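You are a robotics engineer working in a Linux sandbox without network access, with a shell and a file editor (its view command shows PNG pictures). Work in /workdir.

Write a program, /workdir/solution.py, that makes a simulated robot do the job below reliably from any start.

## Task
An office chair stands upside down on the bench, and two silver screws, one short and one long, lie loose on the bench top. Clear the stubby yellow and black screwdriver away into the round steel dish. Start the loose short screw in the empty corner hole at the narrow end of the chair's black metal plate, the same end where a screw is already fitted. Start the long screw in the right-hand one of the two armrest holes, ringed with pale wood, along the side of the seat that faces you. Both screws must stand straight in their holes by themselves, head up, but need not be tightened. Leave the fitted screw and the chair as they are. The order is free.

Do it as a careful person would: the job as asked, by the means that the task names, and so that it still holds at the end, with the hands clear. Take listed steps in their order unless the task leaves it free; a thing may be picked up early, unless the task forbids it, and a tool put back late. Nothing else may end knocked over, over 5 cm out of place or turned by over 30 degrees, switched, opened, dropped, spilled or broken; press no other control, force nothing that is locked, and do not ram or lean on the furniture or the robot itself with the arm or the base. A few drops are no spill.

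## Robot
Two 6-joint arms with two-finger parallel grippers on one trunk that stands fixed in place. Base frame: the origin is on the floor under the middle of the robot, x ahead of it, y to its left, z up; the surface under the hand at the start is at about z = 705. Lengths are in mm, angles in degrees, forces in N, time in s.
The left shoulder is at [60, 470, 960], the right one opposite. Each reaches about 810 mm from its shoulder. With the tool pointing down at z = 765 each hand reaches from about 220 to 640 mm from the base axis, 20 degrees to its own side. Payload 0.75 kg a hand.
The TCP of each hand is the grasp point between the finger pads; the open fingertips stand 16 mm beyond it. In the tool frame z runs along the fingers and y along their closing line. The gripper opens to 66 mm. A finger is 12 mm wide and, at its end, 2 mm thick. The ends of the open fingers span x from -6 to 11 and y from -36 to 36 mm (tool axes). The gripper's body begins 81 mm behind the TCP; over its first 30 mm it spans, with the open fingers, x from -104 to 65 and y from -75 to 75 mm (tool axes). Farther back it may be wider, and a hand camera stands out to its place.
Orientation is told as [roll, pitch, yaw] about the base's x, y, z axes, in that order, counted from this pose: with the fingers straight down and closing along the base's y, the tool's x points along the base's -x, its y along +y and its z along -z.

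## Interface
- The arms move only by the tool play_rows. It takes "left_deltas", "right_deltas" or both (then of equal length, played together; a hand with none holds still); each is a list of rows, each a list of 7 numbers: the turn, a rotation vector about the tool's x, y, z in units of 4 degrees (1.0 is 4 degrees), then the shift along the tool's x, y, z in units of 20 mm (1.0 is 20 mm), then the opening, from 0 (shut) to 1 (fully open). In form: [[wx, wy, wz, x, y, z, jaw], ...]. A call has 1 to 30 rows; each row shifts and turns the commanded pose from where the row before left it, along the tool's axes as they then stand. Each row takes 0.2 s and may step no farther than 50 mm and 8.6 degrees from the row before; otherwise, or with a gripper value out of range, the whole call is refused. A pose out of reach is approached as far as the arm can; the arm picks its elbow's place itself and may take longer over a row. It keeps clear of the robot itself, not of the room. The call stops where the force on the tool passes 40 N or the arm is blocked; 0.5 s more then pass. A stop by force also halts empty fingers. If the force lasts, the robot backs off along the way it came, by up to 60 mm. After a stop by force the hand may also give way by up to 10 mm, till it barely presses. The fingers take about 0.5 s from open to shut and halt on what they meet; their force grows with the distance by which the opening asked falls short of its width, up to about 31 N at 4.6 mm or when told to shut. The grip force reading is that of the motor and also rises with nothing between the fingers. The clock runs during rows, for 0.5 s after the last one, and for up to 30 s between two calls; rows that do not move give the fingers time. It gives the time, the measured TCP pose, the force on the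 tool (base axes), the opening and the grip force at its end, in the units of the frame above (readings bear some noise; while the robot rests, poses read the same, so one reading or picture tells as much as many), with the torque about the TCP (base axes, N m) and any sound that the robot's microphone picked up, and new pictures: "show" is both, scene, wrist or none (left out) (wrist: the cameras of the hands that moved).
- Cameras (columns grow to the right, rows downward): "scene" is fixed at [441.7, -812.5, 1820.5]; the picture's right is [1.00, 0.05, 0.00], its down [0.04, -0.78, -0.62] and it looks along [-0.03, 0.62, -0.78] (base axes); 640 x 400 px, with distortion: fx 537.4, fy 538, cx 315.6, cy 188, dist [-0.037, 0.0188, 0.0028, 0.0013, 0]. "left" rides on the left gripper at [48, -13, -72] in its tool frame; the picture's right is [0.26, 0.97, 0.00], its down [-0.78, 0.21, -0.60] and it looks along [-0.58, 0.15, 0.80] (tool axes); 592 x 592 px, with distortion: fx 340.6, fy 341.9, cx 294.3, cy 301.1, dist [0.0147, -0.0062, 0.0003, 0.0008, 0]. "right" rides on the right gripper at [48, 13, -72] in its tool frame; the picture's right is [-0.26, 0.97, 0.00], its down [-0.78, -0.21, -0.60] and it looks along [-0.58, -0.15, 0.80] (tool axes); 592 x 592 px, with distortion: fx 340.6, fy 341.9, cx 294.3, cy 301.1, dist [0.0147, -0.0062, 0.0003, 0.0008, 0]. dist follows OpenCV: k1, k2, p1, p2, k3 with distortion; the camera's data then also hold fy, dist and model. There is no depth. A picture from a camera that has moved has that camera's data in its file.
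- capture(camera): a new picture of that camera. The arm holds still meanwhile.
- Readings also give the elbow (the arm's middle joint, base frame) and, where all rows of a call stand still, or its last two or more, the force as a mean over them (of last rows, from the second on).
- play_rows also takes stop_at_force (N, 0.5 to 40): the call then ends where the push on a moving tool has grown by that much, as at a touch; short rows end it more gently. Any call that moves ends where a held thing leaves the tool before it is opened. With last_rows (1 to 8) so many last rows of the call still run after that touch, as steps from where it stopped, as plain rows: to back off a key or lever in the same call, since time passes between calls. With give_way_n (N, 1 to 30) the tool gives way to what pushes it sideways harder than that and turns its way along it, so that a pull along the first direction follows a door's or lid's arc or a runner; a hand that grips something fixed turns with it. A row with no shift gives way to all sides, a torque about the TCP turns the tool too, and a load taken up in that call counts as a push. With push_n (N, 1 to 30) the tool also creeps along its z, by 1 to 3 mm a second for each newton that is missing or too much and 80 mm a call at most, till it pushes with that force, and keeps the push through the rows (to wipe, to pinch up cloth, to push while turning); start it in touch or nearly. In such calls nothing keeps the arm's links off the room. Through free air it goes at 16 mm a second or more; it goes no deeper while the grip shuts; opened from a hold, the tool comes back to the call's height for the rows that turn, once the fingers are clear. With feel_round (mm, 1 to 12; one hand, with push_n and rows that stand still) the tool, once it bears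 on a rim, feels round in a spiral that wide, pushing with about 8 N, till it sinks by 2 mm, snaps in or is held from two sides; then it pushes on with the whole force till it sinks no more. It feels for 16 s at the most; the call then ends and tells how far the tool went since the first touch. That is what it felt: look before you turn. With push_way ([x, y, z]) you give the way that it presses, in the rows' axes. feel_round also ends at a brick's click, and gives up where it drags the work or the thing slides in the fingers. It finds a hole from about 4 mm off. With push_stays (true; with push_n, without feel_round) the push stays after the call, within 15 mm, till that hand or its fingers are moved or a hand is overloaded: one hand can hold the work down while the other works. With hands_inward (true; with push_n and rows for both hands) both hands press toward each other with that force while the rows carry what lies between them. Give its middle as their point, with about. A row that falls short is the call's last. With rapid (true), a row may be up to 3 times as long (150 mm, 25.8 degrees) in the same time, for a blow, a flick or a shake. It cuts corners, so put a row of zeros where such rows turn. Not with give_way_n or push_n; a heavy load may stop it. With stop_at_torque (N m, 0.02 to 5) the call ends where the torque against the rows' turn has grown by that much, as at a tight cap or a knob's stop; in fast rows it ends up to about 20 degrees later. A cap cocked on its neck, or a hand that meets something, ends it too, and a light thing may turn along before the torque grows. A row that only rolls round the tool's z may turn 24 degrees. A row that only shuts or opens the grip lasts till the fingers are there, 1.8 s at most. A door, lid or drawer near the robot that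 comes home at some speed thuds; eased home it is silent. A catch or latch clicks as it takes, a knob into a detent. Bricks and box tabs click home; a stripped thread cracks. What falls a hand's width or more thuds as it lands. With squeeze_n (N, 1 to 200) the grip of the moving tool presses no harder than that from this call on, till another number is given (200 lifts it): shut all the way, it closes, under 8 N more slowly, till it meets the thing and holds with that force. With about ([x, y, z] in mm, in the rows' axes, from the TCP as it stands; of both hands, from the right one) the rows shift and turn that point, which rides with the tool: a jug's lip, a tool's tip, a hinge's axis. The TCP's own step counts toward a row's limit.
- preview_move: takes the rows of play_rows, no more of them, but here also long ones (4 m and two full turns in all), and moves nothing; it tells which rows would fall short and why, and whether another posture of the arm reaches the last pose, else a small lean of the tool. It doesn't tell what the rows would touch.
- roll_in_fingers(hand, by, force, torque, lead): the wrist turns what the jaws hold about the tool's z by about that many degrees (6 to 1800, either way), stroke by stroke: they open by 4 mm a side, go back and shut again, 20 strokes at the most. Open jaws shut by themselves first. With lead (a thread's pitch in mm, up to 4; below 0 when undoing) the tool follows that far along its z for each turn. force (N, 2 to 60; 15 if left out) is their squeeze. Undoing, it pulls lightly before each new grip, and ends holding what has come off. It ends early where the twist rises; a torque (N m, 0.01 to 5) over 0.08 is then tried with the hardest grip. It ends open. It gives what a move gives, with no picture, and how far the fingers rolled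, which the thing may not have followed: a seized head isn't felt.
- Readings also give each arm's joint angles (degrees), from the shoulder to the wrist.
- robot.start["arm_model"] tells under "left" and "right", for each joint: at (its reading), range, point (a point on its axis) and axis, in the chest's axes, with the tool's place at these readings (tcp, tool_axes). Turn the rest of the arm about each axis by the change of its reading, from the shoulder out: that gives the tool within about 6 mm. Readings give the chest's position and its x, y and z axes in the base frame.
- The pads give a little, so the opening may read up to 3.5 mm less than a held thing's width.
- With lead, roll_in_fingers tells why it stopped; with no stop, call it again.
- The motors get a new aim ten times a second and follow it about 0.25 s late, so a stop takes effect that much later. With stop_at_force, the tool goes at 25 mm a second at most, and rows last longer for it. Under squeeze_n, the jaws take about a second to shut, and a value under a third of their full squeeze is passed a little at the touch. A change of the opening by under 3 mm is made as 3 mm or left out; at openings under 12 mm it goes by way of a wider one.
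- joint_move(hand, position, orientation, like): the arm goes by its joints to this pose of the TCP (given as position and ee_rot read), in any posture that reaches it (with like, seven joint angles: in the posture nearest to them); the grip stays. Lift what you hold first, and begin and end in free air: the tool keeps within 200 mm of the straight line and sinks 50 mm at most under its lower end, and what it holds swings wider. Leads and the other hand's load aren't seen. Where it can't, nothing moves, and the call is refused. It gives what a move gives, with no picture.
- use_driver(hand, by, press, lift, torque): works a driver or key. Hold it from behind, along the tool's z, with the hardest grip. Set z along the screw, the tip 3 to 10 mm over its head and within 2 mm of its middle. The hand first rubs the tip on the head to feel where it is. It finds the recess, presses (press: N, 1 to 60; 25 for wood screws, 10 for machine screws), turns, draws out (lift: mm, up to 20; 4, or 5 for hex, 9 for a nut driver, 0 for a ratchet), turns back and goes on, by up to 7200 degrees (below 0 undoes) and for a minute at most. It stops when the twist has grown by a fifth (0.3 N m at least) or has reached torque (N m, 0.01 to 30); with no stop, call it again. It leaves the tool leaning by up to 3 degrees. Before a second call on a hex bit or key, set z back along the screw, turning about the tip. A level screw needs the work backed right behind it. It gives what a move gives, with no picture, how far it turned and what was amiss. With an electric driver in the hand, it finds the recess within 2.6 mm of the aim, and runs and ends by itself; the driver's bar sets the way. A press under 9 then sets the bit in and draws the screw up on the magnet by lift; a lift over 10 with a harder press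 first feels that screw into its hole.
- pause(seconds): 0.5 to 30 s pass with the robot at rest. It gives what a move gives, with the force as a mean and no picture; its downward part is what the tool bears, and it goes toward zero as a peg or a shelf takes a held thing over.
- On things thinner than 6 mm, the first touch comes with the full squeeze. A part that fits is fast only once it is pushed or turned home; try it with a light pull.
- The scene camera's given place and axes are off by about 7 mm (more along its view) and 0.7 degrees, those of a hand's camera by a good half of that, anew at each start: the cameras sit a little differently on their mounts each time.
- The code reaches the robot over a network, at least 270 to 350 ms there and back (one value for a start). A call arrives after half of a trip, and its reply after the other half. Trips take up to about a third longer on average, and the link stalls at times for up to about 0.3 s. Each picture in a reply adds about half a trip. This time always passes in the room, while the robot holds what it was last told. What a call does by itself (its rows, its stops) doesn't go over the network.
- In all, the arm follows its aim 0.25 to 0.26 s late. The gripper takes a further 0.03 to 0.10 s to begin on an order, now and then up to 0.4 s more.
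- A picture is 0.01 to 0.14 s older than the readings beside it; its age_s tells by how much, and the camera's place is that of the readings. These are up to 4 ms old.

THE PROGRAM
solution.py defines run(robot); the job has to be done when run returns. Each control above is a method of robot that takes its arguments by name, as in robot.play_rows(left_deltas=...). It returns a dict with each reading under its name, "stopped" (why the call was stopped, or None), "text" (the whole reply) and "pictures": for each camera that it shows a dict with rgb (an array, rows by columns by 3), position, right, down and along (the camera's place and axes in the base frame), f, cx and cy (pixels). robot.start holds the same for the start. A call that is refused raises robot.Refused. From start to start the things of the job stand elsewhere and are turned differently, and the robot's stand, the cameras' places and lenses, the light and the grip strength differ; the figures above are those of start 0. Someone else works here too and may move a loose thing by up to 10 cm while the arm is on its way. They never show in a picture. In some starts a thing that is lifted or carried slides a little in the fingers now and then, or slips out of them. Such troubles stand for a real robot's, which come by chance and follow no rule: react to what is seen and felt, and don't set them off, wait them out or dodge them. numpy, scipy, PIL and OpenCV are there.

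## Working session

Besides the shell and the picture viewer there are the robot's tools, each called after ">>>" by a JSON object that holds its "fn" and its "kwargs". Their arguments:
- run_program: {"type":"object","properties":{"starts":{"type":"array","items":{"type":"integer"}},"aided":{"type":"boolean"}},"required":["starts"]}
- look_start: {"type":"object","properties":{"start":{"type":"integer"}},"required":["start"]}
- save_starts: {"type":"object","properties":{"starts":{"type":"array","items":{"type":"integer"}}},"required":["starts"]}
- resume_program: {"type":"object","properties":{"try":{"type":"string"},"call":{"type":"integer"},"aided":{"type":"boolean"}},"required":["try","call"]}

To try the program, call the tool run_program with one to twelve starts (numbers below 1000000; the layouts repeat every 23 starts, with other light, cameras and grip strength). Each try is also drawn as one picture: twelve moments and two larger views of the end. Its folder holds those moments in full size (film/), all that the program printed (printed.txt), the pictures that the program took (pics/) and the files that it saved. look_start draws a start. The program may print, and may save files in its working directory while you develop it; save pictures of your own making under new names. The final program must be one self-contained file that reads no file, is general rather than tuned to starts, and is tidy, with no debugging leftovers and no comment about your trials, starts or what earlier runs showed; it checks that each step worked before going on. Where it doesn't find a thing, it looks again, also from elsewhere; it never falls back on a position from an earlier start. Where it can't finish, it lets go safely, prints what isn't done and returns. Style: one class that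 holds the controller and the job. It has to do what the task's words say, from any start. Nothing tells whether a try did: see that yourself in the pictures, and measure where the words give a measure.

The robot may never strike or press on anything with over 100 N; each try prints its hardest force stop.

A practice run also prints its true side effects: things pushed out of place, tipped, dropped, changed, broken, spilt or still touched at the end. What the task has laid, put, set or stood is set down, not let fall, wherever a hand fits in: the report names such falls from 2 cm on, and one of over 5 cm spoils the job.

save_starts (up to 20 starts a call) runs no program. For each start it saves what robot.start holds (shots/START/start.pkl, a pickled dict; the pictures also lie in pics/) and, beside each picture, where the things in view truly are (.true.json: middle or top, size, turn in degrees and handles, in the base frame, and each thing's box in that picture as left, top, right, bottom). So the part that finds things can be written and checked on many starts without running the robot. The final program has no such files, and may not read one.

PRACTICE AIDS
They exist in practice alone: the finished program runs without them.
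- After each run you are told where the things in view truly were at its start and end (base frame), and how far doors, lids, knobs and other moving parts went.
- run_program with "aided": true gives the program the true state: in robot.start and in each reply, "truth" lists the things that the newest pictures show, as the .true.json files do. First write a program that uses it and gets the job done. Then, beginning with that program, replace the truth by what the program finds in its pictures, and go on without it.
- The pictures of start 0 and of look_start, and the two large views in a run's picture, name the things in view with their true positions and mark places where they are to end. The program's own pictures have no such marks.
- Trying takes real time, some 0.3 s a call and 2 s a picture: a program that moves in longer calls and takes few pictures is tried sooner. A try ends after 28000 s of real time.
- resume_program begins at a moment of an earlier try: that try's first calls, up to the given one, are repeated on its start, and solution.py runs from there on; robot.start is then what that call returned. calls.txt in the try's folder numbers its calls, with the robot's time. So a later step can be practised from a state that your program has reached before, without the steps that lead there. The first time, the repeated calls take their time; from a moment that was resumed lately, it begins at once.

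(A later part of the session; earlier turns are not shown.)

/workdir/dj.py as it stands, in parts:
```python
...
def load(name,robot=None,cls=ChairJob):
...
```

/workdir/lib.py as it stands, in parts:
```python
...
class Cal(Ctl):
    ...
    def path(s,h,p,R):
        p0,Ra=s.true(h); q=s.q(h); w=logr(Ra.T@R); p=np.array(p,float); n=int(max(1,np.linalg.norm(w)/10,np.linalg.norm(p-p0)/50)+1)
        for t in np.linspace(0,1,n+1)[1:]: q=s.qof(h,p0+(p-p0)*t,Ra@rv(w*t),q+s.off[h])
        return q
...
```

```bash
cd /workdir && cp runs/067_start210/solution.py solution.py; d=$(ls -d runs/07*_start212 | tail -1); echo $d; grep -v "find\|sink\|sight_head\|^  *\[ *-\?[0-9]\|MARK\|plan_ins\|hover\|HOLD" $d/log.txt | cut -c1-170 | head -100
```

```text
runs/073_start212
  calibrate = None @30 0s
survey = None @38 104s
>locate short screw @38
locate = {name=short screw place=[574.9,-187.7,785.] heading=-145.91 score=0.16 tip=[564.2,-194.9,788.] axis=[0.82,0.55,0.15] grip=[583.9,-181.6,791.6] by_ends=False} @41
>lay_handy  @41
  plan_transfer = [{name=short screw place=[574.9,-187.7,785.] heading=-145.91 score=0.16 tip=[564.2,-194.9,788.] axis=[0.82,0.55,0.15] grip=[574.9,-187.7,790.] by_ends=T
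  >pick_up  @41
    set_jaws[44.00] = 43.90 @44 1s
      see_again = {name=short screw place=[576.1,-194.2,785.] heading=-157.10 score=0.09 tip=[564.3,-199.2,788.] axis=[0.91,0.38,0.15] grip=[576.1,-194.2,790.] by_ends=Tr
      come_down[[570.5,-186.7,806.3]] = [570.7,-187.7,807.5] @64 23s
    straddle = {name=short screw place=[576.1,-194.2,785.] heading=-157.10 score=0.09 tip=[564.3,-199.2,788.] axis=[0.91,0.38,0.15] grip=[576.1,-194.2,790.] by_ends=True}
    set_jaws[0] = 4.80 @65 4s
    set_jaws[44.00] = 42.80 @66 3s
    set_jaws[66.00] = 65.60 @68 1s
  pick_up = None @68 46s
lay_handy = None @68 47s
ATTEMPT (namespace(name='short screw', place=array([ 574.85, -187.68,  785.  ]), heading=np.float64(-145.90542031463016), score=np.float32(0.1578592), tip=array([ 564.21,
>locate short screw @68
locate = {name=short screw place=[573.8,-189.7,785.] heading=114.29 score=0.37 tip=[568.5,-178.,788.] axis=[0.41,-0.9,0.15] grip=[578.3,-199.6,791.6] by_ends=False} @70 6
>lay_handy  @70
  plan_transfer = [{name=short screw place=[573.8,-189.7,785.] heading=114.29 score=0.37 tip=[568.5,-178.,788.] axis=[0.41,-0.9,0.15] grip=[578.3,-199.6,791.6] by_ends=Fa
  >pick_up  @70
    set_jaws[30.00] = 29.60 @72 1s
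      see_again = {name=short screw place=[570.1,-193.4,785.] heading=106.87 score=0.29 tip=[566.3,-181.1,788.] axis=[0.29,-0.95,0.15] grip=[573.2,-203.8,791.6] by_ends=F
      come_down[[569.6,-198.6,803.9]] = [569.3,-197.3,806.3] @88 26s
    straddle = {name=short screw place=[570.1,-193.4,785.] heading=106.87 score=0.29 tip=[566.3,-181.1,788.] axis=[0.29,-0.95,0.15] grip=[573.2,-203.8,791.6] by_ends=Fals
    set_jaws[0] = 11.60 @89 4s
  pick_up = {name=short screw grip=[6.2,-0.,15.3] measured=False axis=[-0.77,-0.,0.64] tip=[24.7,0.,-0.]} @91 46s
  carry = True @94 13s
    come_down[[331.1,18.6,723.9]] = [329.2,20.1,723.1] @119 37s
    set_jaws[25.30] = 23.80 @120 2s
    set_jaws[66.00] = 66.00 @122 1s
  lay_down = None @122 42s
lay_handy = None @122 102s
ATTEMPT (namespace(name='short screw', place=array([ 573.81, -189.72,  785.  ]), heading=np.float64(114.2904712014842), score=np.float32(0.36935103), tip=array([ 568.52, 
>locate short screw @122
locate = {name=short screw place=[321.6,15.2,705.] heading=-67.53 score=0.27 tip=[326.5,3.3,708.] axis=[-0.38,0.91,0.15] grip=[317.4,25.2,711.6] by_ends=False} @125 9s
>start_screw short screw @125
  >locate_hole short screw @125
  locate_hole = {place=[582.1,-193.1,789.3] looks=[{way=[0.39,-0.61,-0.68] place=[582.1,-193.,789.2] score=1.45 hand=right posture=[52.1,46.,68.4,-52.7,73.5,-161.5]}, {wa
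    >locate dish @133
    locate = {name=dish place=[230.,-40.,705.] score=0.57} @135 5s
    >locate short screw @135
    locate = {name=short screw place=[321.4,15.8,705.] heading=-66.74 score=0.24 tip=[326.5,4.,708.] axis=[-0.39,0.91,0.15] grip=[317.1,25.8,711.6] by_ends=False} @138 9s
    >lay_handy  @138
      plan_transfer = [{name=short screw place=[321.4,15.8,705.] heading=-66.74 score=0.24 tip=[326.5,4.,708.] axis=[-0.39,0.91,0.15] grip=[317.1,25.8,711.6] by_ends=Fals
      >pick_up  @138
        set_jaws[30.00] = 30.60 @141 1s
          see_again = {name=short screw place=[323.6,15.6,705.] heading=-68.44 score=0.28 tip=[328.3,3.6,708.] axis=[-0.36,0.92,0.15] grip=[319.6,25.7,711.6] by_ends=Fals
          come_down[[320.9,22.4,721.]] = [321.8,22.1,722.5] @162 19s
          see_again = {name=short screw place=[323.1,16.5,706.4] heading=-65.43 score=0.28 tip=[328.4,4.8,709.4] axis=[-0.41,0.9,0.15] grip=[318.5,26.3,713.] by_ends=Fals
        straddle = {name=short screw place=[323.1,16.5,706.4] heading=-65.43 score=0.28 tip=[328.4,4.8,709.4] axis=[-0.41,0.9,0.15] grip=[318.5,26.3,713.] by_ends=False} 
        set_jaws[0] = 11.60 @164 2s
      pick_up = {name=short screw grip=[5.3,-0.,9.4] measured=False axis=[0.99,-0.,-0.16] tip=[-18.4,0.,13.2]} @166 44s
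      carry = True @168 9s
        come_down[[339.1,63.4,721.]] = [339.9,64.6,722.6] @186 29s
        set_jaws[25.30] = 24.80 @187 2s
        set_jaws[66.00] = 65.60 @189 2s
      lay_down = None @189 36s
    lay_handy = None @189 90s
    >locate dish @189
    locate = {name=dish place=[232.,-40.,705.] score=0.46} @191 5s
    >locate short screw @191
    locate = {name=short screw place=[341.7,71.9,705.] heading=96.40 score=0.31 tip=[340.3,84.7,708.] axis=[0.11,-0.98,0.15] grip=[343.,61.1,711.6] by_ends=False} @193 6s
    >pick_up  @193
      set_jaws[30.00] = 29.90 @197 1s
        see_again = {name=short screw place=[339.6,72.3,705.] heading=95.17 score=0.24 tip=[338.4,85.1,708.] axis=[0.09,-0.98,0.15] grip=[340.5,61.5,711.6] by_ends=False}
        come_down[[341.3,53.2,719.7]] = [341.5,53.7,720.2] @221 22s
        see_again = {name=short screw place=[339.8,71.9,705.6] heading=94.84 score=0.18 tip=[338.7,84.7,708.6] axis=[0.08,-0.99,0.15] grip=[340.7,61.,712.2] by_ends=False
      straddle = {name=short screw place=[339.8,71.9,705.6] heading=94.84 score=0.18 tip=[338.7,84.7,708.6] axis=[0.08,-0.99,0.15] grip=[340.7,61.,712.2] by_ends=False} @
      set_jaws[0] = 11.60 @223 2s
    pick_up = {name=short screw grip=[1.6,-0.,10.7] measured=False axis=[-0.73,0.,-0.68] tip=[19.1,-0.,27.1]} @225 48s
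    carry = True @227 9s
  take_screw = [{hand=right place=[577.8,-188.,814.7] cost=10.14 entry=[43.,57.5,44.3,-47.6,84.2,100.7] grip=[2.4,-0.,11.3] berth=18.00}, {name=short screw grip=[1.6,-0.,
  >set_in  @227
    come_down[[589.9,-202.3,789.3]] = [590.9,-202.8,789.8] @273 51s
  set_in = True @302 117s
REL in s [-0.4,0.1,18.8] 
  set_jaws[0] = 11.90 @313 3s
  set_jaws[0] = 11.90 @314 3s
  set_jaws[0] = 12.20 @315 3s
REL floor [1.,0.9,14.4] 
  set_jaws[26] = 26.20 @322 2s
  set_jaws[66.00] = 66.00 @325 1s
  >inspect short screw @325
  inspect = [-0.18,0.07,0.98] @333 26s
TRUTH []
REL seen [8.8,6.7] 
  >take_out short screw @333
    set_jaws[44] = 43.90 @335 1s
    come_down[[579.,-190.1,806.5]] = [579.,-190.8,806.3] @347 12s
    set_jaws[0] = 12.20 @348 4s
    set_jaws[0] = 11.60 @349 2s
  take_out = [{hand=right place=[577.8,-188.,814.7] cost=10.14 entry=[43.,57.5,44.3,-47.6,84.2,100.7] grip=[2.4,-0.,11.3] berth=18.00}, {name=short screw grip=[3.3,0.,11.
  >set_in  @352
    come_down[[589.6,-201.2,789.8]] = [589.1,-203.3,789.7] @400 62s
  set_in = True @485 233s
REL in s [-3.1,0.5,18.5] 
  !!STOP stopped in row 2 (right hand): the force on the tool passed its limit at 40 N (the readings are from after the stop); the commanded pose is now the measured one
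  set_jaws[0] = 11.60 @496 3s
```

```bash
cd /workdir && cp -r parts parts_v74 && cp job.py solution.py && python -m py_compile solution.py && awk 'length>128' solution.py; python -m pyflakes solution.py 2>/dev/null; diff runs/067_start210/solution.py solution.py
```

```text
696c696
<                        grip=place + HANDLE_RADIUS * UP, bank=24., opening=54., width=2 * HANDLE_RADIUS)]
---
>                        grip=place + HANDLE_RADIUS * UP, bank=24., opening=54., width=2 * HANDLE_RADIUS, by_ends=False)]
761c761,768
<                       grip=tip + axis * (size - HEAD_HEIGHT / 2), bank=12., opening=30., width=11.3)
---
>                       grip=tip + axis * (size - HEAD_HEIGHT / 2), bank=12., opening=30., width=11.3, by_ends=False)
> 
>     @staticmethod
>     def by_its_ends(screw):
>         """A lying screw as it is to be taken between its tip and its head."""
>         size = SCREW_LENGTHS[screw.name]
>         changes = dict(grip=screw.tip + screw.axis * size / 2, opening=size + 18, width=size - 1.5, by_ends=True)
>         return Record(**{**vars(screw), **changes})
849a857,864
>     @staticmethod
>     def near_long_bars(colour):
>         """The points of a map that are near something narrow and bright which is longer than any screw."""
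>         steel = np.float32(np.log(np.maximum(colour @ STEELY, 0) + .3))
>         labels = ndimage.label(cv2.morphologyEx(disc_mean(steel, 1), cv2.MORPH_TOPHAT, np.ones((11, 11))) > .4)[0]
>         spans = [1.5 * np.hypot(*(side.stop - side.start for side in box)) for box in ndimage.find_objects(labels)]
>         return ndimage.binary_dilation((np.r_[0, spans] > 65)[labels], iterations=10)
> 
854c869
<         hints = self.glints(colour) if on_bench else self.bars(colour) / (1 + distance / 150)
---
>         hints = self.glints(colour) if on_bench else self.bars(colour) * ~self.near_long_bars(colour) / (1 + distance / 150)
1018c1033,1036
<         """Finds a loose thing by a close look: where it was last seen, or else where a new look round suggests."""
---
>         """Finds a loose thing by a close look: where it was last seen, or else where a new look round suggests.
> 
>         As a glint may pass for a screw, a screw is looked at from another height after each grasp that came to nothing.
>         """
1019a1038
>         elevations = np.roll((80, 55, 40), len(self.misses)) if name in SCREW_LENGTHS else (80, 55)
1022c1041
<             for guess, elevation in product(guesses[:3], (80, 55)):
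---
>             for guess, elevation in product(guesses[:3], elevations):
1075c1094,1095
<         Where there is little room, the fingers lean farther and close askew, which turns the thing into line.
---
>         Where there is little room, the fingers lean farther and close askew, which turns the thing into line;
>         a screw that lies across their way is taken by its ends. Returns the thing as it is to be taken, and both poses.
1076a1097,1101
>         any_pitch = range(-60, 61, 4)
>         ways = [(thing, LEG_BERTH, range(-36, 37, 12), 0, 1), (thing, LEG_BERTH / 2, range(-48, 49, 12), 20, 1),
>                 (thing, 0, any_pitch, 30, 1), (thing, 0, any_pitch, 50, 2)]
>         if thing.name in SCREW_LENGTHS:
>             ways.insert(3, (self.by_its_ends(thing), 0, any_pitch, 10, 1))
1080,1082c1105,1106
<         liberties = (LEG_BERTH, 36, 0, 1), (LEG_BERTH / 2, 48, 20, 1), (0, 60, 30, 1), (0, 60, 50, 2)
<         for berth, most_pitch, most_skew, stretch in liberties:
<             self.chair.berth = min(self.chair.berth, berth)
---
>         for thing, berth, pitches, most_skew, stretch in ways:
>             self.chair.berth, turn = min(self.chair.berth, berth), 90 * thing.by_ends
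1084,1085c1108,1109
<             for hand, pitch, roll in product(HANDS, range(-most_pitch, most_pitch + 1, 12), (0, 180)):
<                 axes = self.grasp_axes(thing.heading + skews, pitch, first_banks, roll)
---
>             for hand, pitch, roll in product(HANDS, pitches, (0, 180)):
>                 axes = self.grasp_axes(thing.heading + turn + skews, pitch, first_banks, roll)
1089c1113
<                     axes = self.grasp_axes(directions[index], pitch, end_banks, roll)
---
>                     axes = self.grasp_axes(directions[index] + turn, pitch, end_banks, roll)
1092c1116
<                     plans += [(take, leave)] if leave else []
---
>                     plans += [(thing, take, leave)] if leave else []
1094c1118,1119
<                 return min(plans, key=lambda plan: plan[0].cost + plan[1].cost)
---
>                 return min(plans, key=lambda plan: plan[1].cost + plan[2].cost)
>         self.misses = np.vstack([self.misses, thing.place])
1106c1131,1132
<             found = [self.fit_lying_screw(thing.name, [view], near, 6., thing.heading)]
---
>             screw = self.fit_lying_screw(thing.name, [view], near, 6., thing.heading)
>             found = [self.by_its_ends(screw) if thing.by_ends else screw]
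1115,1116c1141,1142
<         The touch tells the true level of the top. A screw is looked at again from there, and the fingers are set
<         anew if they are off.
---
>         The touch tells the true level of the top. A screw is looked at again from there, unless the camera is too low
>         to tell how far away it is, and the fingers are set anew if they are off.
1134c1160,1161
<             if thing.name not in SCREW_LENGTHS:
---
>             eye = self.camera(hand, self.arms[hand].joints)[0]
>             if thing.name not in SCREW_LENGTHS or unit(eye - thing.grip)[2] < .33:
1228c1255
<             take, leave = self.plan_transfer(driver, spots, directions, np.zeros(len(spots)))
---
>             driver, take, leave = self.plan_transfer(driver, spots, directions, np.zeros(len(spots)))
1282c1309
<         straight = floors + 16 * UP, self.grasp_axes(directions, 0., 0., 0.)
---
>         straight = [(floors + 16 * UP, self.grasp_axes(directions, 0., 0., roll)) for roll in (0., 180.)]
1286c1313,1314
<             cost = np.minimum(cost, plan.cost + np.minimum(at_a_slant, self.rate(plan.hand, *straight, RISE) + 12))
---
>             anyhow = np.min([self.rate(plan.hand, *grasps, RISE) for grasps in straight], axis=0)
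>             cost = np.minimum(cost, plan.cost + np.minimum(at_a_slant, anyhow + 12))
1290c1318,1319
<         take, leave = self.plan_transfer(screw, grips[good], directions[good], (cost + length(grips - screw.grip) / 200)[good])
---
>         cost += length(grips - screw.grip) / 200
>         screw, take, leave = self.plan_transfer(screw, grips[good], directions[good], cost[good])
```

>>> {"fn": "run_program", "kwargs": {"starts": [222,223,224,225,226,227,228,229,230,231,235]}}

```text
start 222: the program ran to its end; ended at 2318 s after 1466 calls; force stops 0; side effects: none; picture: runs/074_start222/film.png
truly, at the start (base frame, mm): stubby screwdriver middle [515.0, -56.0, 801.0], turned -17.0 degrees; screw dish middle [312.0, -184.0, 718.0], turned -86.0 degrees; short screw middle [364.0, 169.0, 710.0], turned 0.0 degrees; near left plate hole top [641.0, 80.0, 780.0], turned -102.0 degrees; long screw middle [335.0, 86.0, 710.0], turned -90.0 degrees; near right armrest hole top [510.0, -65.0, 780.0], turned -102.0 degrees; castor middle [399.0, -2.0, 1167.0], turned -102.0 degrees; castor socket middle [567.0, -296.0, 1135.0], turned to 0.0 degrees (shut 0.0, open 360.0); gas lift middle [700.0, -27.0, 1061.0], slid to -0.0 (shut -100.0, open 0.0); five-star base middle [700.0, -27.0, 1120.0], turned to -0.0 degrees (shut 0.0, open 360.0); tension knob middle [700.0, -101.0, 852.0], turned to 360.0 degrees (shut 0.0, open 1440.0); tilt housing middle [700.0, -34.0, 840.0], turned to -0.0 degrees (shut 0.0, open 12.0)
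truly, at the end (base frame, mm): stubby screwdriver middle [306.0, -186.0, 726.0], turned -149.0 degrees; screw dish middle [312.0, -184.0, 718.0], turned -86.0 degrees; short screw middle [640.0, 81.0, 793.0], turned 110.0 degrees; near left plate hole top [641.0, 80.0, 780.0], turned -102.0 degrees; long screw middle [509.0, -66.0, 797.0], turned -122.0 degrees; near right armrest hole top [510.0, -65.0, 780.0], turned -102.0 degrees; castor middle [399.0, -2.0, 1166.0], turned -102.0 degrees
truly, parts that move: castor socket turns from 0 (shut) to 360 (open) degrees: 0 at the start, 0 to 0 on the way, 0 at the end; gas lift slides from -100 (shut) to 0 (open) mm: -0 at the start, -0.4 to -0 on the way, -0.4 at the end; five-star base turns from 0 (shut) to 360 (open) degrees: -0 at the start, -0 to -0 on the way, -0 at the end; tension knob turns from 0 (shut) to 1440 (open) degrees: 360 at the start, 360 to 360 on the way, 360 at the end; tilt housing turns from 0 (shut) to 12 (open) degrees: -0 at the start, -0 to -0 on the way, -0 at the end; height lever turns from 0 (shut) to 12 (open) degrees: -0 at the start, -0 to -0 on the way, -0 at the end
The job is done.

start 223: the program ran to its end; ended at 1142 s after 644 calls; force stops 0; side effects: none; picture: runs/074_start223/film.png
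truly, at the start (base frame, mm): stubby screwdriver middle [465.0, -106.0, 801.0], turned -17.0 degrees; screw dish middle [259.0, -158.0, 718.0], turned 148.0 degrees; short screw middle [314.0, 119.0, 710.0], turned 0.0 degrees; near left plate hole top [591.0, 30.0, 780.0], turned -102.0 degrees; long screw middle [285.0, 36.0, 710.0], turned -90.0 degrees; near right armrest hole top [460.0, -115.0, 780.0], turned -102.0 degrees; castor middle [349.0, -52.0, 1167.0], turned -102.0 degrees; castor socket middle [517.0, -346.0, 1135.0], turned to 0.0 degrees (shut 0.0, open 360.0); gas lift middle [650.0, -77.0, 1061.0], slid to -0.0 (shut -100.0, open 0.0); five-star base middle [650.0, -77.0, 1120.0], turned to -0.0 degrees (shut 0.0, open 360.0); castor middle [595.0, 201.0, 1167.0], turned -102.0 degrees; tension knob middle [650.0, -151.0, 852.0], turned to 360.0 degrees (shut 0.0, open 1440.0); tilt housing middle [650.0, -84.0, 840.0], turned to -0.0 degrees (shut 0.0, open 12.0); tilt mechanism middle [650.0, -71.0, 803.0], turned -90.0 degrees
truly, at the end (base frame, mm): stubby screwdriver middle [251.0, -165.0, 726.0], turned 136.0 degrees; screw dish middle [260.0, -160.0, 718.0], turned 148.0 degrees; short screw middle [591.0, 31.0, 793.0], turned 147.0 degrees; near left plate hole top [591.0, 30.0, 780.0], turned -102.0 degrees; long screw middle [460.0, -117.0, 797.0], turned 177.0 degrees; near right armrest hole top [460.0, -115.0, 780.0], turned -102.0 degrees; castor middle [349.0, -52.0, 1167.0], turned -102.0 degrees; castor socket middle [517.0, -346.0, 1135.0], turned to 0.0 degrees (shut 0.0, open 360.0)
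truly, parts that move: castor socket turns from 0 (shut) to 360 (open) degrees: 0 at the start, 0 to 0 on the way, 0 at the end; gas lift slides from -100 (shut) to 0 (open) mm: -0 at the start, -0.1 to -0 on the way, -0.1 at the end; five-star base turns from 0 (shut) to 360 (open) degrees: -0 at the start, -0 to -0 on the way, -0 at the end; tension knob turns from 0 (shut) to 1440 (open) degrees: 360 at the start, 360 to 360 on the way, 360 at the end; tilt housing turns from 0 (shut) to 12 (open) degrees: -0 at the start, -0 to -0 on the way, -0 at the end; height lever turns from 0 (shut) to 12 (open) degrees: -0 at the start, -0 to -0 on the way, -0 at the end
The job is done.

start 224: the program ran to its end; ended at 4061 s after 2516 calls; force stops 0; side effects: none; picture: runs/074_start224/film.png
truly, at the start (base frame, mm): stubby screwdriver middle [515.0, 44.0, 801.0], turned -17.0 degrees; screw dish middle [291.0, 39.0, 718.0], turned -114.0 degrees; short screw middle [364.0, 269.0, 710.0], turned 0.0 degrees; near left plate hole top [641.0, 180.0, 780.0], turned -102.0 degrees; long screw middle [335.0, 186.0, 710.0], turned -90.0 degrees; near right armrest hole top [510.0, 35.0, 780.0], turned -102.0 degrees; castor middle [399.0, 98.0, 1167.0], turned -102.0 degrees; castor socket middle [567.0, -196.0, 1135.0], turned to 0.0 degrees (shut 0.0, open 360.0); castor middle [645.0, 351.0, 1167.0], turned -102.0 degrees; gas lift middle [700.0, 73.0, 1061.0], slid to -0.0 (shut -100.0, open 0.0); five-star base middle [700.0, 73.0, 1120.0], turned to -0.0 degrees (shut 0.0, open 360.0); tension knob middle [700.0, -1.0, 852.0], turned to 360.0 degrees (shut 0.0, open 1440.0); tilt housing middle [700.0, 66.0, 840.0], turned to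 -0.0 degrees (shut 0.0, open 12.0); tilt mechanism middle [700.0, 79.0, 803.0], turned -90.0 degrees
truly, at the end (base frame, mm): stubby screwdriver middle [288.0, 39.0, 725.0], turned -49.0 degrees; screw dish middle [291.0, 39.0, 718.0], turned -114.0 degrees; short screw middle [641.0, 179.0, 793.0], turned 48.0 degrees; near left plate hole top [641.0, 180.0, 780.0], turned -102.0 degrees; long screw middle [509.0, 34.0, 797.0], turned 93.0 degrees; near right armrest hole top [510.0, 35.0, 780.0], turned -102.0 degrees; castor middle [399.0, 98.0, 1166.0], turned -102.0 degrees
truly, parts that move: castor socket turns from 0 (shut) to 360 (open) degrees: 0 at the start, 0 to 0 on the way, -0 at the end; gas lift slides from -100 (shut) to 0 (open) mm: -0 at the start, -0.8 to -0 on the way, -0.8 at the end; five-star base turns from 0 (shut) to 360 (open) degrees: -0 at the start, -0 to -0 on the way, 0 at the end; tension knob turns from 0 (shut) to 1440 (open) degrees: 360 at the start, 360 to 360 on the way, 360 at the end; tilt housing turns from 0 (shut) to 12 (open) degrees: -0 at the start, -0 to -0 on the way, -0 at the end; height lever turns from 0 (shut) to 12 (open) degrees: -0 at the start, -0 to -0 on the way, -0 at the end
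The job is done.

start 225: the program ran to its end; ended at 3070 s after 1942 calls; force stops 0; side effects: none; picture: runs/074_start225/film.png
truly, at the start (base frame, mm): stubby screwdriver middle [465.0, -106.0, 801.0], turned -17.0 degrees; screw dish middle [256.0, -136.0, 718.0], turned -42.0 degrees; short screw middle [314.0, 119.0, 710.0], turned 0.0 degrees; near left plate hole top [591.0, 30.0, 780.0], turned -102.0 degrees; long screw middle [285.0, 36.0, 710.0], turned -90.0 degrees; near right armrest hole top [460.0, -115.0, 780.0], turned -102.0 degrees; castor middle [349.0, -52.0, 1167.0], turned -102.0 degrees; castor socket middle [517.0, -346.0, 1135.0], turned to 0.0 degrees (shut 0.0, open 360.0); gas lift middle [650.0, -77.0, 1061.0], slid to -0.0 (shut -100.0, open 0.0); five-star base middle [650.0, -77.0, 1120.0], turned to -0.0 degrees (shut 0.0, open 360.0); tension knob middle [650.0, -151.0, 852.0], turned to 360.0 degrees (shut 0.0, open 1440.0); tilt housing middle [650.0, -84.0, 840.0], turned to -0.0 degrees (shut 0.0, open 12.0); tilt mechanism middle [650.0, -71.0, 803.0], turned -90.0 degrees
truly, at the end (base frame, mm): stubby screwdriver middle [251.0, -129.0, 726.0], turned -121.0 degrees; screw dish middle [256.0, -136.0, 718.0], turned -42.0 degrees; short screw middle [591.0, 31.0, 793.0], turned 96.0 degrees; near left plate hole top [591.0, 30.0, 780.0], turned -102.0 degrees; long screw middle [460.0, -113.0, 797.0], turned 85.0 degrees; near right armrest hole top [460.0, -115.0, 780.0], turned -102.0 degrees; castor middle [349.0, -52.0, 1166.0], turned -102.0 degrees; castor socket middle [517.0, -347.0, 1134.0], turned to 0.0 degrees (shut 0.0, open 360.0)
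truly, parts that move: castor socket turns from 0 (shut) to 360 (open) degrees: 0 at the start, 0 to 0 on the way, 0 at the end; gas lift slides from -100 (shut) to 0 (open) mm: -0 at the start, -0.6 to -0 on the way, -0.6 at the end; five-star base turns from 0 (shut) to 360 (open) degrees: -0 at the start, -0 to -0 on the way, -0 at the end; tension knob turns from 0 (shut) to 1440 (open) degrees: 360 at the start, 360 to 360 on the way, 360 at the end; tilt housing turns from 0 (shut) to 12 (open) degrees: -0 at the start, -0 to -0 on the way, -0 at the end; height lever turns from 0 (shut) to 12 (open) degrees: -0 at the start, -0 to -0 on the way, -0 at the end
The job is done.

start 226: the program ran to its end; ended at 4210 s after 2690 calls; force stops 0; side effects: none; picture: runs/074_start226/film.png
truly, at the start (base frame, mm): stubby screwdriver middle [465.0, -106.0, 801.0], turned -17.0 degrees; screw dish middle [245.0, -172.0, 718.0], turned -58.0 degrees; short screw middle [314.0, 119.0, 710.0], turned 0.0 degrees; near left plate hole top [591.0, 30.0, 780.0], turned -102.0 degrees; long screw middle [285.0, 36.0, 710.0], turned -90.0 degrees; near right armrest hole top [460.0, -115.0, 780.0], turned -102.0 degrees; castor middle [349.0, -52.0, 1167.0], turned -102.0 degrees; castor socket middle [517.0, -346.0, 1135.0], turned to 0.0 degrees (shut 0.0, open 360.0); gas lift middle [650.0, -77.0, 1061.0], slid to -0.0 (shut -100.0, open 0.0); five-star base middle [650.0, -77.0, 1120.0], turned to -0.0 degrees (shut 0.0, open 360.0); tension knob middle [650.0, -151.0, 852.0], turned to 360.0 degrees (shut 0.0, open 1440.0); tilt housing middle [650.0, -84.0, 840.0], turned to -0.0 degrees (shut 0.0, open 12.0)
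truly, at the end (base frame, mm): stubby screwdriver middle [234.0, -174.0, 726.0], turned -120.0 degrees; screw dish middle [245.0, -172.0, 718.0], turned -58.0 degrees; short screw middle [590.0, 31.0, 793.0], turned 150.0 degrees; near left plate hole top [591.0, 30.0, 780.0], turned -102.0 degrees; long screw middle [459.0, -116.0, 797.0], turned 153.0 degrees; near right armrest hole top [460.0, -115.0, 780.0], turned -102.0 degrees; castor middle [349.0, -52.0, 1166.0], turned -102.0 degrees; castor socket middle [518.0, -346.0, 1134.0], turned to 0.0 degrees (shut 0.0, open 360.0)
truly, parts that move: castor socket turns from 0 (shut) to 360 (open) degrees: 0 at the start, 0 to 0 on the way, 0 at the end; gas lift slides from -100 (shut) to 0 (open) mm: -0 at the start, -0.6 to -0 on the way, -0.6 at the end; five-star base turns from 0 (shut) to 360 (open) degrees: -0 at the start, -0 to -0 on the way, -0 at the end; tension knob turns from 0 (shut) to 1440 (open) degrees: 360 at the start, 360 to 360 on the way, 360 at the end; tilt housing turns from 0 (shut) to 12 (open) degrees: -0 at the start, -0 to -0 on the way, -0 at the end; height lever turns from 0 (shut) to 12 (open) degrees: -0 at the start, -0 to -0 on the way, -0 at the end
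The job is done.

start 227: the program ran to its end; ended at 1385 s after 790 calls; force stops 0; side effects: none; picture: runs/074_start227/film.png
truly, at the start (base frame, mm): stubby screwdriver middle [396.0, -191.0, 801.0], turned -62.0 degrees; screw dish middle [234.0, -73.0, 718.0], turned 148.0 degrees; short screw middle [447.0, 74.0, 710.0], turned -45.0 degrees; near left plate hole top [581.0, -184.0, 780.0], turned -147.0 degrees; long screw middle [368.0, 37.0, 710.0], turned -135.0 degrees; near right armrest hole top [385.0, -194.0, 780.0], turned -147.0 degrees; castor middle [352.0, -71.0, 1167.0], turned -147.0 degrees; gas lift middle [547.0, -302.0, 1061.0], slid to -0.0 (shut -100.0, open 0.0); five-star base middle [547.0, -302.0, 1120.0], turned to -0.0 degrees (shut 0.0, open 360.0); tension knob middle [494.0, -354.0, 852.0], turned to 360.0 degrees (shut 0.0, open 1440.0); tilt housing middle [542.0, -307.0, 840.0], turned to -0.0 degrees (shut 0.0, open 12.0); tilt mechanism middle [551.0, -297.0, 803.0], turned -135.0 degrees; chair seat middle [569.0, -305.0, 745.0], turned -147.0 degrees; height lever middle [633.0, -353.0, 845.0], turned to -0.0 degrees (shut 0.0, open 12.0)
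truly, at the end (base frame, mm): stubby screwdriver middle [231.0, -85.0, 726.0], turned -96.0 degrees; screw dish middle [234.0, -73.0, 718.0], turned 148.0 degrees; long screw middle [386.0, -195.0, 797.0], turned -176.0 degrees; near right armrest hole top [385.0, -194.0, 780.0], turned -147.0 degrees; castor socket middle [263.0, -399.0, 1135.0], turned to 0.0 degrees (shut 0.0, open 360.0); castor middle [352.0, -71.0, 1167.0], turned -147.0 degrees; tension knob middle [494.0, -354.0, 852.0], turned to 360.0 degrees (shut 0.0, open 1440.0); gas lift middle [547.0, -302.0, 1061.0], slid to -0.2 (shut -100.0, open 0.0); five-star base middle [547.0, -302.0, 1120.0], turned to -0.0 degrees (shut 0.0, open 360.0)
truly, parts that move: gas lift slides from -100 (shut) to 0 (open) mm: -0 at the start, -0.2 to -0 on the way, -0.2 at the end; five-star base turns from 0 (shut) to 360 (open) degrees: -0 at the start, -0 to -0 on the way, -0 at the end; tension knob turns from 0 (shut) to 1440 (open) degrees: 360 at the start, 360 to 360 on the way, 360 at the end; tilt housing turns from 0 (shut) to 12 (open) degrees: -0 at the start, -0 to -0 on the way, -0 at the end; height lever turns from 0 (shut) to 12 (open) degrees: -0 at the start, -0 to -0 on the way, -0 at the end; castor socket turns from 0 (shut) to 360 (open) degrees: 0 at the start, 0 to 0 on the way, 0 at the end
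The job is done.

start 228: the program ran to its end; ended at 1388 s after 778 calls; force stops 0; side effects: none; picture: runs/074_start228/film.png
truly, at the start (base frame, mm): stubby screwdriver middle [465.0, -156.0, 801.0], turned -17.0 degrees; screw dish middle [253.0, -228.0, 718.0], turned -160.0 degrees; short screw middle [314.0, 69.0, 710.0], turned 0.0 degrees; near left plate hole top [591.0, -20.0, 780.0], turned -102.0 degrees; long screw middle [285.0, -14.0, 710.0], turned -90.0 degrees; near right armrest hole top [460.0, -165.0, 780.0], turned -102.0 degrees; castor middle [349.0, -102.0, 1167.0], turned -102.0 degrees; castor socket middle [517.0, -396.0, 1135.0], turned to 0.0 degrees (shut 0.0, open 360.0); gas lift middle [650.0, -127.0, 1061.0], slid to -0.0 (shut -100.0, open 0.0); five-star base middle [650.0, -127.0, 1120.0], turned to -0.0 degrees (shut 0.0, open 360.0); tension knob middle [650.0, -201.0, 852.0], turned to 360.0 degrees (shut 0.0, open 1440.0); tilt housing middle [650.0, -134.0, 840.0], turned to -0.0 degrees (shut 0.0, open 12.0); tilt mechanism middle [650.0, -121.0, 803.0], turned -90.0 degrees; red screwdriver middle [644.0, 43.0, 800.0], turned 174.0 degrees; chair seat middle [668.0, -113.0, 745.0], turned -102.0 degrees; short screw middle [709.0, -20.0, 779.0], turned -82.0 degrees
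truly, at the end (base frame, mm): stubby screwdriver middle [244.0, -230.0, 725.0], turned -138.0 degrees; screw dish middle [253.0, -228.0, 718.0], turned -160.0 degrees; short screw middle [590.0, -19.0, 793.0], turned 121.0 degrees; near left plate hole top [591.0, -20.0, 780.0], turned -102.0 degrees; long screw middle [458.0, -167.0, 797.0], turned -140.0 degrees; near right armrest hole top [460.0, -165.0, 780.0], turned -102.0 degrees; castor middle [349.0, -102.0, 1167.0], turned -102.0 degrees; castor socket middle [517.0, -396.0, 1135.0], turned to 0.0 degrees (shut 0.0, open 360.0)
truly, parts that move: castor socket turns from 0 (shut) to 360 (open) degrees: 0 at the start, 0 to 0 on the way, 0 at the end; gas lift slides from -100 (shut) to 0 (open) mm: -0 at the start, -0.1 to -0 on the way, -0.1 at the end; five-star base turns from 0 (shut) to 360 (open) degrees: -0 at the start, -0 to -0 on the way, -0 at the end; tension knob turns from 0 (shut) to 1440 (open) degrees: 360 at the start, 360 to 360 on the way, 360 at the end; tilt housing turns from 0 (shut) to 12 (open) degrees: -0 at the start, -0 to -0 on the way, -0 at the end; height lever turns from 0 (shut) to 12 (open) degrees: -0 at the start, -0 to -0 on the way, -0 at the end
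The job is done.

start 229: the program ran to its end; ended at 1223 s after 693 calls; force stops 0; side effects: none; picture: runs/074_start229/film.png
truly, at the start (base frame, mm): stubby screwdriver middle [465.0, -106.0, 801.0], turned -17.0 degrees; screw dish middle [254.0, -266.0, 718.0], turned -69.0 degrees; short screw middle [314.0, 119.0, 710.0], turned 0.0 degrees; near left plate hole top [591.0, 30.0, 780.0], turned -102.0 degrees; long screw middle [285.0, 36.0, 710.0], turned -90.0 degrees; near right armrest hole top [460.0, -115.0, 780.0], turned -102.0 degrees; castor middle [349.0, -52.0, 1167.0], turned -102.0 degrees; castor socket middle [517.0, -346.0, 1135.0], turned to 0.0 degrees (shut 0.0, open 360.0); gas lift middle [650.0, -77.0, 1061.0], slid to -0.0 (shut -100.0, open 0.0); five-star base middle [650.0, -77.0, 1120.0], turned to -0.0 degrees (shut 0.0, open 360.0); tension knob middle [650.0, -151.0, 852.0], turned to 360.0 degrees (shut 0.0, open 1440.0); tilt housing middle [650.0, -84.0, 840.0], turned to -0.0 degrees (shut 0.0, open 12.0); tilt mechanism middle [650.0, -71.0, 803.0], turned -90.0 degrees; red screwdriver middle [644.0, 93.0, 800.0], turned 174.0 degrees; chair seat middle [668.0, -63.0, 745.0], turned -102.0 degrees; short screw middle [709.0, 30.0, 779.0], turned -82.0 degrees
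truly, at the end (base frame, mm): stubby screwdriver middle [247.0, -272.0, 726.0], turned -45.0 degrees; screw dish middle [253.0, -267.0, 718.0], turned -68.0 degrees; short screw middle [590.0, 31.0, 793.0], turned 149.0 degrees; near left plate hole top [591.0, 30.0, 780.0], turned -102.0 degrees; long screw middle [460.0, -117.0, 797.0], turned -126.0 degrees; near right armrest hole top [460.0, -115.0, 780.0], turned -102.0 degrees; castor middle [349.0, -52.0, 1167.0], turned -102.0 degrees; castor socket middle [517.0, -346.0, 1135.0], turned to 0.0 degrees (shut 0.0, open 360.0)
truly, parts that move: castor socket turns from 0 (shut) to 360 (open) degrees: 0 at the start, 0 to 0 on the way, 0 at the end; gas lift slides from -100 (shut) to 0 (open) mm: -0 at the start, -0.2 to -0 on the way, -0.2 at the end; five-star base turns from 0 (shut) to 360 (open) degrees: -0 at the start, -0 to -0 on the way, -0 at the end; tension knob turns from 0 (shut) to 1440 (open) degrees: 360 at the start, 360 to 360 on the way, 360 at the end; tilt housing turns from 0 (shut) to 12 (open) degrees: -0 at the start, -0 to -0 on the way, -0 at the end; height lever turns from 0 (shut) to 12 (open) degrees: -0 at the start, -0 to -0 on the way, -0 at the end
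The job is done.

start 230: the program ran to its end; ended at 2907 s after 1929 calls; force stops 0; side effects: none; picture: runs/074_start230/film.png
truly, at the start (base frame, mm): stubby screwdriver middle [515.0, -56.0, 801.0], turned -17.0 degrees; screw dish middle [298.0, -227.0, 718.0], turned 56.0 degrees; short screw middle [364.0, 169.0, 710.0], turned 0.0 degrees; near left plate hole top [641.0, 80.0, 780.0], turned -102.0 degrees; long screw middle [335.0, 86.0, 710.0], turned -90.0 degrees; near right armrest hole top [510.0, -65.0, 780.0], turned -102.0 degrees; castor middle [399.0, -2.0, 1167.0], turned -102.0 degrees; castor socket middle [568.0, -296.0, 1135.0], turned to 0.0 degrees (shut 0.0, open 360.0); castor middle [645.0, 251.0, 1167.0], turned -102.0 degrees; gas lift middle [700.0, -27.0, 1061.0], slid to -0.0 (shut -100.0, open 0.0); tension knob middle [700.0, -101.0, 852.0], turned to 360.0 degrees (shut 0.0, open 1440.0); five-star base middle [700.0, -27.0, 1120.0], turned to -0.0 degrees (shut 0.0, open 360.0); tilt housing middle [700.0, -34.0, 840.0], turned to -0.0 degrees (shut 0.0, open 12.0); tilt mechanism middle [700.0, -21.0, 803.0], turned -90.0 degrees
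truly, at the end (base frame, mm): stubby screwdriver middle [300.0, -234.0, 726.0], turned -10.0 degrees; screw dish middle [298.0, -227.0, 718.0], turned 56.0 degrees; short screw middle [642.0, 81.0, 793.0], turned 125.0 degrees; near left plate hole top [641.0, 80.0, 780.0], turned -102.0 degrees; long screw middle [510.0, -67.0, 797.0], turned -128.0 degrees; near right armrest hole top [510.0, -65.0, 780.0], turned -102.0 degrees; castor middle [399.0, -2.0, 1166.0], turned -102.0 degrees
truly, parts that move: castor socket turns from 0 (shut) to 360 (open) degrees: 0 at the start, 0 to 0 on the way, 0 at the end; gas lift slides from -100 (shut) to 0 (open) mm: -0 at the start, -0.6 to -0 on the way, -0.6 at the end; tension knob turns from 0 (shut) to 1440 (open) degrees: 360 at the start, 360 to 360 on the way, 360 at the end; five-star base turns from 0 (shut) to 360 (open) degrees: -0 at the start, -0 to -0 on the way, -0 at the end; tilt housing turns from 0 (shut) to 12 (open) degrees: -0 at the start, -0 to -0 on the way, -0 at the end; height lever turns from 0 (shut) to 12 (open) degrees: -0 at the start, -0 to -0 on the way, -0 at the end
The job is done.

start 231: the program ran to its end; ended at 4095 s after 2691 calls; force stops 0; side effects: none; picture: runs/074_start231/film.png
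truly, at the start (base frame, mm): stubby screwdriver middle [465.0, -56.0, 801.0], turned -17.0 degrees; screw dish middle [264.0, -156.0, 718.0], turned -110.0 degrees; short screw middle [314.0, 169.0, 710.0], turned 0.0 degrees; near left plate hole top [591.0, 80.0, 780.0], turned -102.0 degrees; long screw middle [285.0, 86.0, 710.0], turned -90.0 degrees; near right armrest hole top [460.0, -65.0, 780.0], turned -102.0 degrees; castor middle [349.0, -2.0, 1167.0], turned -102.0 degrees; castor socket middle [517.0, -296.0, 1135.0], turned to 0.0 degrees (shut 0.0, open 360.0); castor middle [595.0, 251.0, 1167.0], turned -102.0 degrees; gas lift middle [650.0, -27.0, 1061.0], slid to -0.0 (shut -100.0, open 0.0); five-star base middle [650.0, -27.0, 1120.0], turned to -0.0 degrees (shut 0.0, open 360.0); tension knob middle [650.0, -101.0, 852.0], turned to 360.0 degrees (shut 0.0, open 1440.0); tilt housing middle [650.0, -34.0, 840.0], turned to -0.0 degrees (shut 0.0, open 12.0); tilt mechanism middle [650.0, -21.0, 803.0], turned -90.0 degrees; chair seat middle [668.0, -13.0, 745.0], turned -102.0 degrees
truly, at the end (base frame, mm): stubby screwdriver middle [248.0, -152.0, 726.0], turned 132.0 degrees; screw dish middle [264.0, -156.0, 718.0], turned -110.0 degrees; short screw middle [590.0, 81.0, 793.0], turned 77.0 degrees; near left plate hole top [591.0, 80.0, 780.0], turned -102.0 degrees; long screw middle [459.0, -64.0, 797.0], turned 135.0 degrees; near right armrest hole top [460.0, -65.0, 780.0], turned -102.0 degrees; castor middle [349.0, -2.0, 1166.0], turned -102.0 degrees; castor socket middle [518.0, -296.0, 1134.0], turned to 0.0 degrees (shut 0.0, open 360.0)
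truly, parts that move: castor socket turns from 0 (shut) to 360 (open) degrees: 0 at the start, 0 to 0 on the way, 0 at the end; gas lift slides from -100 (shut) to 0 (open) mm: -0 at the start, -0.8 to -0 on the way, -0.8 at the end; five-star base turns from 0 (shut) to 360 (open) degrees: -0 at the start, -0 to -0 on the way, -0 at the end; tension knob turns from 0 (shut) to 1440 (open) degrees: 360 at the start, 360 to 360 on the way, 360 at the end; tilt housing turns from 0 (shut) to 12 (open) degrees: -0 at the start, -0 to -0 on the way, -0 at the end; height lever turns from 0 (shut) to 12 (open) degrees: -0 at the start, -0 to -0 on the way, -0 at the end
The job is done.

start 235: the program ran to its end; ended at 2019 s after 1149 calls; force stops 0; side effects: none; picture: runs/074_start235/film.png
truly, at the start (base frame, mm): stubby screwdriver middle [396.0, -191.0, 801.0], turned -62.0 degrees; screw dish middle [223.0, -42.0, 718.0], turned 61.0 degrees; short screw middle [447.0, 74.0, 710.0], turned -45.0 degrees; near left plate hole top [581.0, -184.0, 780.0], turned -147.0 degrees; long screw middle [368.0, 37.0, 710.0], turned -135.0 degrees; near right armrest hole top [385.0, -194.0, 780.0], turned -147.0 degrees; gas lift middle [547.0, -302.0, 1061.0], slid to -0.0 (shut -100.0, open 0.0); five-star base middle [547.0, -302.0, 1120.0], turned to -0.0 degrees (shut 0.0, open 360.0); tension knob middle [494.0, -354.0, 852.0], turned to 360.0 degrees (shut 0.0, open 1440.0); tilt housing middle [542.0, -307.0, 840.0], turned to -0.0 degrees (shut 0.0, open 12.0); tilt mechanism middle [551.0, -297.0, 803.0], turned -135.0 degrees; height lever middle [633.0, -353.0, 845.0], turned to -0.0 degrees (shut 0.0, open 12.0); chair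 seat middle [569.0, -305.0, 745.0], turned -147.0 degrees; castor middle [704.0, -66.0, 1167.0], turned -147.0 degrees
truly, at the end (base frame, mm): stubby screwdriver middle [211.0, -21.0, 726.0], turned 103.0 degrees; screw dish middle [222.0, -42.0, 718.0], turned 61.0 degrees; short screw middle [580.0, -183.0, 793.0], turned 112.0 degrees; near left plate hole top [581.0, -185.0, 780.0], turned -147.0 degrees; long screw middle [386.0, -196.0, 797.0], turned -178.0 degrees; near right armrest hole top [385.0, -194.0, 780.0], turned -147.0 degrees; castor middle [352.0, -71.0, 1167.0], turned -147.0 degrees; tension knob middle [494.0, -354.0, 852.0], turned to 360.0 degrees (shut 0.0, open 1440.0); gas lift middle [547.0, -302.0, 1061.0], slid to -0.2 (shut -100.0, open 0.0); lint roller middle [116.0, -641.0, 731.0], turned -131.0 degrees; five-star base middle [546.0, -302.0, 1120.0], turned to -0.0 degrees (shut 0.0, open 360.0)
truly, parts that move: gas lift slides from -100 (shut) to 0 (open) mm: -0 at the start, -0.2 to -0 on the way, -0.2 at the end; five-star base turns from 0 (shut) to 360 (open) degrees: -0 at the start, -0 to -0 on the way, -0 at the end; tension knob turns from 0 (shut) to 1440 (open) degrees: 360 at the start, 360 to 360 on the way, 360 at the end; tilt housing turns from 0 (shut) to 12 (open) degrees: -0 at the start, -0 to -0 on the way, -0 at the end; height lever turns from 0 (shut) to 12 (open) degrees: -0 at the start, -0 to -0 on the way, -0 at the end
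The job is done.
```

```bash
cd /workdir && cat > t130.py <<'E'
import sys,glob,json,cv2,numpy as np,os
H={222:((641,80),(510,-65)),223:((591,30),(460,-115)),224:((641,180),(510,35)),225:((591,30),(460,-115)),226:((591,30),(460,-115)),227:((581,-184),(385,-194)),228:((591,-20),(460,-165)),229:((591,30),(460,-115)),230:((641,80),(510,-65)),231:((591,80),(460,-65)),235:((581,-184),(385,-194))}
def crop(p,P,s):
    d=json.load(open(p[:-4]+'.json')); q=np.array(P)-d['position']; x,y,w=q@d['right'],q@d['down'],q@d['along']
    u,v=d['f']*x/w+d['cx'],d['f']*y/w+d['cy']
    if w<0 or w>300 or not(200<u<400 and 120<v<380): return None
    z=140/(55*d['f']/w); o=cv2.warpAffine(cv2.imread(p),np.array([[z,0,70-u*z],[0,z,70-v*z]]),(140,140),flags=cv2.INTER_CUBIC)
    cv2.putText(o,'%d %s'%(s,os.path.basename(p)[:-4]),(2,10),0,.35,(0,255,0)); return o
cols=[]
for s,hs in H.items():
    ps=sorted(glob.glob('runs/074_start%d/pics/*t.png'%s),key=lambda p:int(os.path.basename(p).split('_')[0]))[-8:]; col=[]
    for h in hs:
        c=[x for x in (crop(p,[*h,797],s) for p in ps) if x is not None][-3:]; col+=c+[np.zeros((140,140,3),np.uint8)]*(3-len(c))
    cols.append(np.vstack(col))
cv2.imwrite('m.png',np.hstack(cols))
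E
python t130.py; for s in 222 223 224 225 226 227 228 229 230 231 235; do echo $s $(cut -d' ' -f4- runs/074_start$s/calls.txt | sort | uniq -c | cut -c1-120); done; cmp solution.py runs/074_start222/solution.py && echo "solution.py is the tested one"
```

```text
222 1466 play_rows
223 644 play_rows
224 2516 play_rows
225 1942 play_rows
226 2690 play_rows
227 790 play_rows
228 778 play_rows
229 693 play_rows
230 1929 play_rows
231 2691 play_rows
235 1149 play_rows
solution.py is the tested one
```

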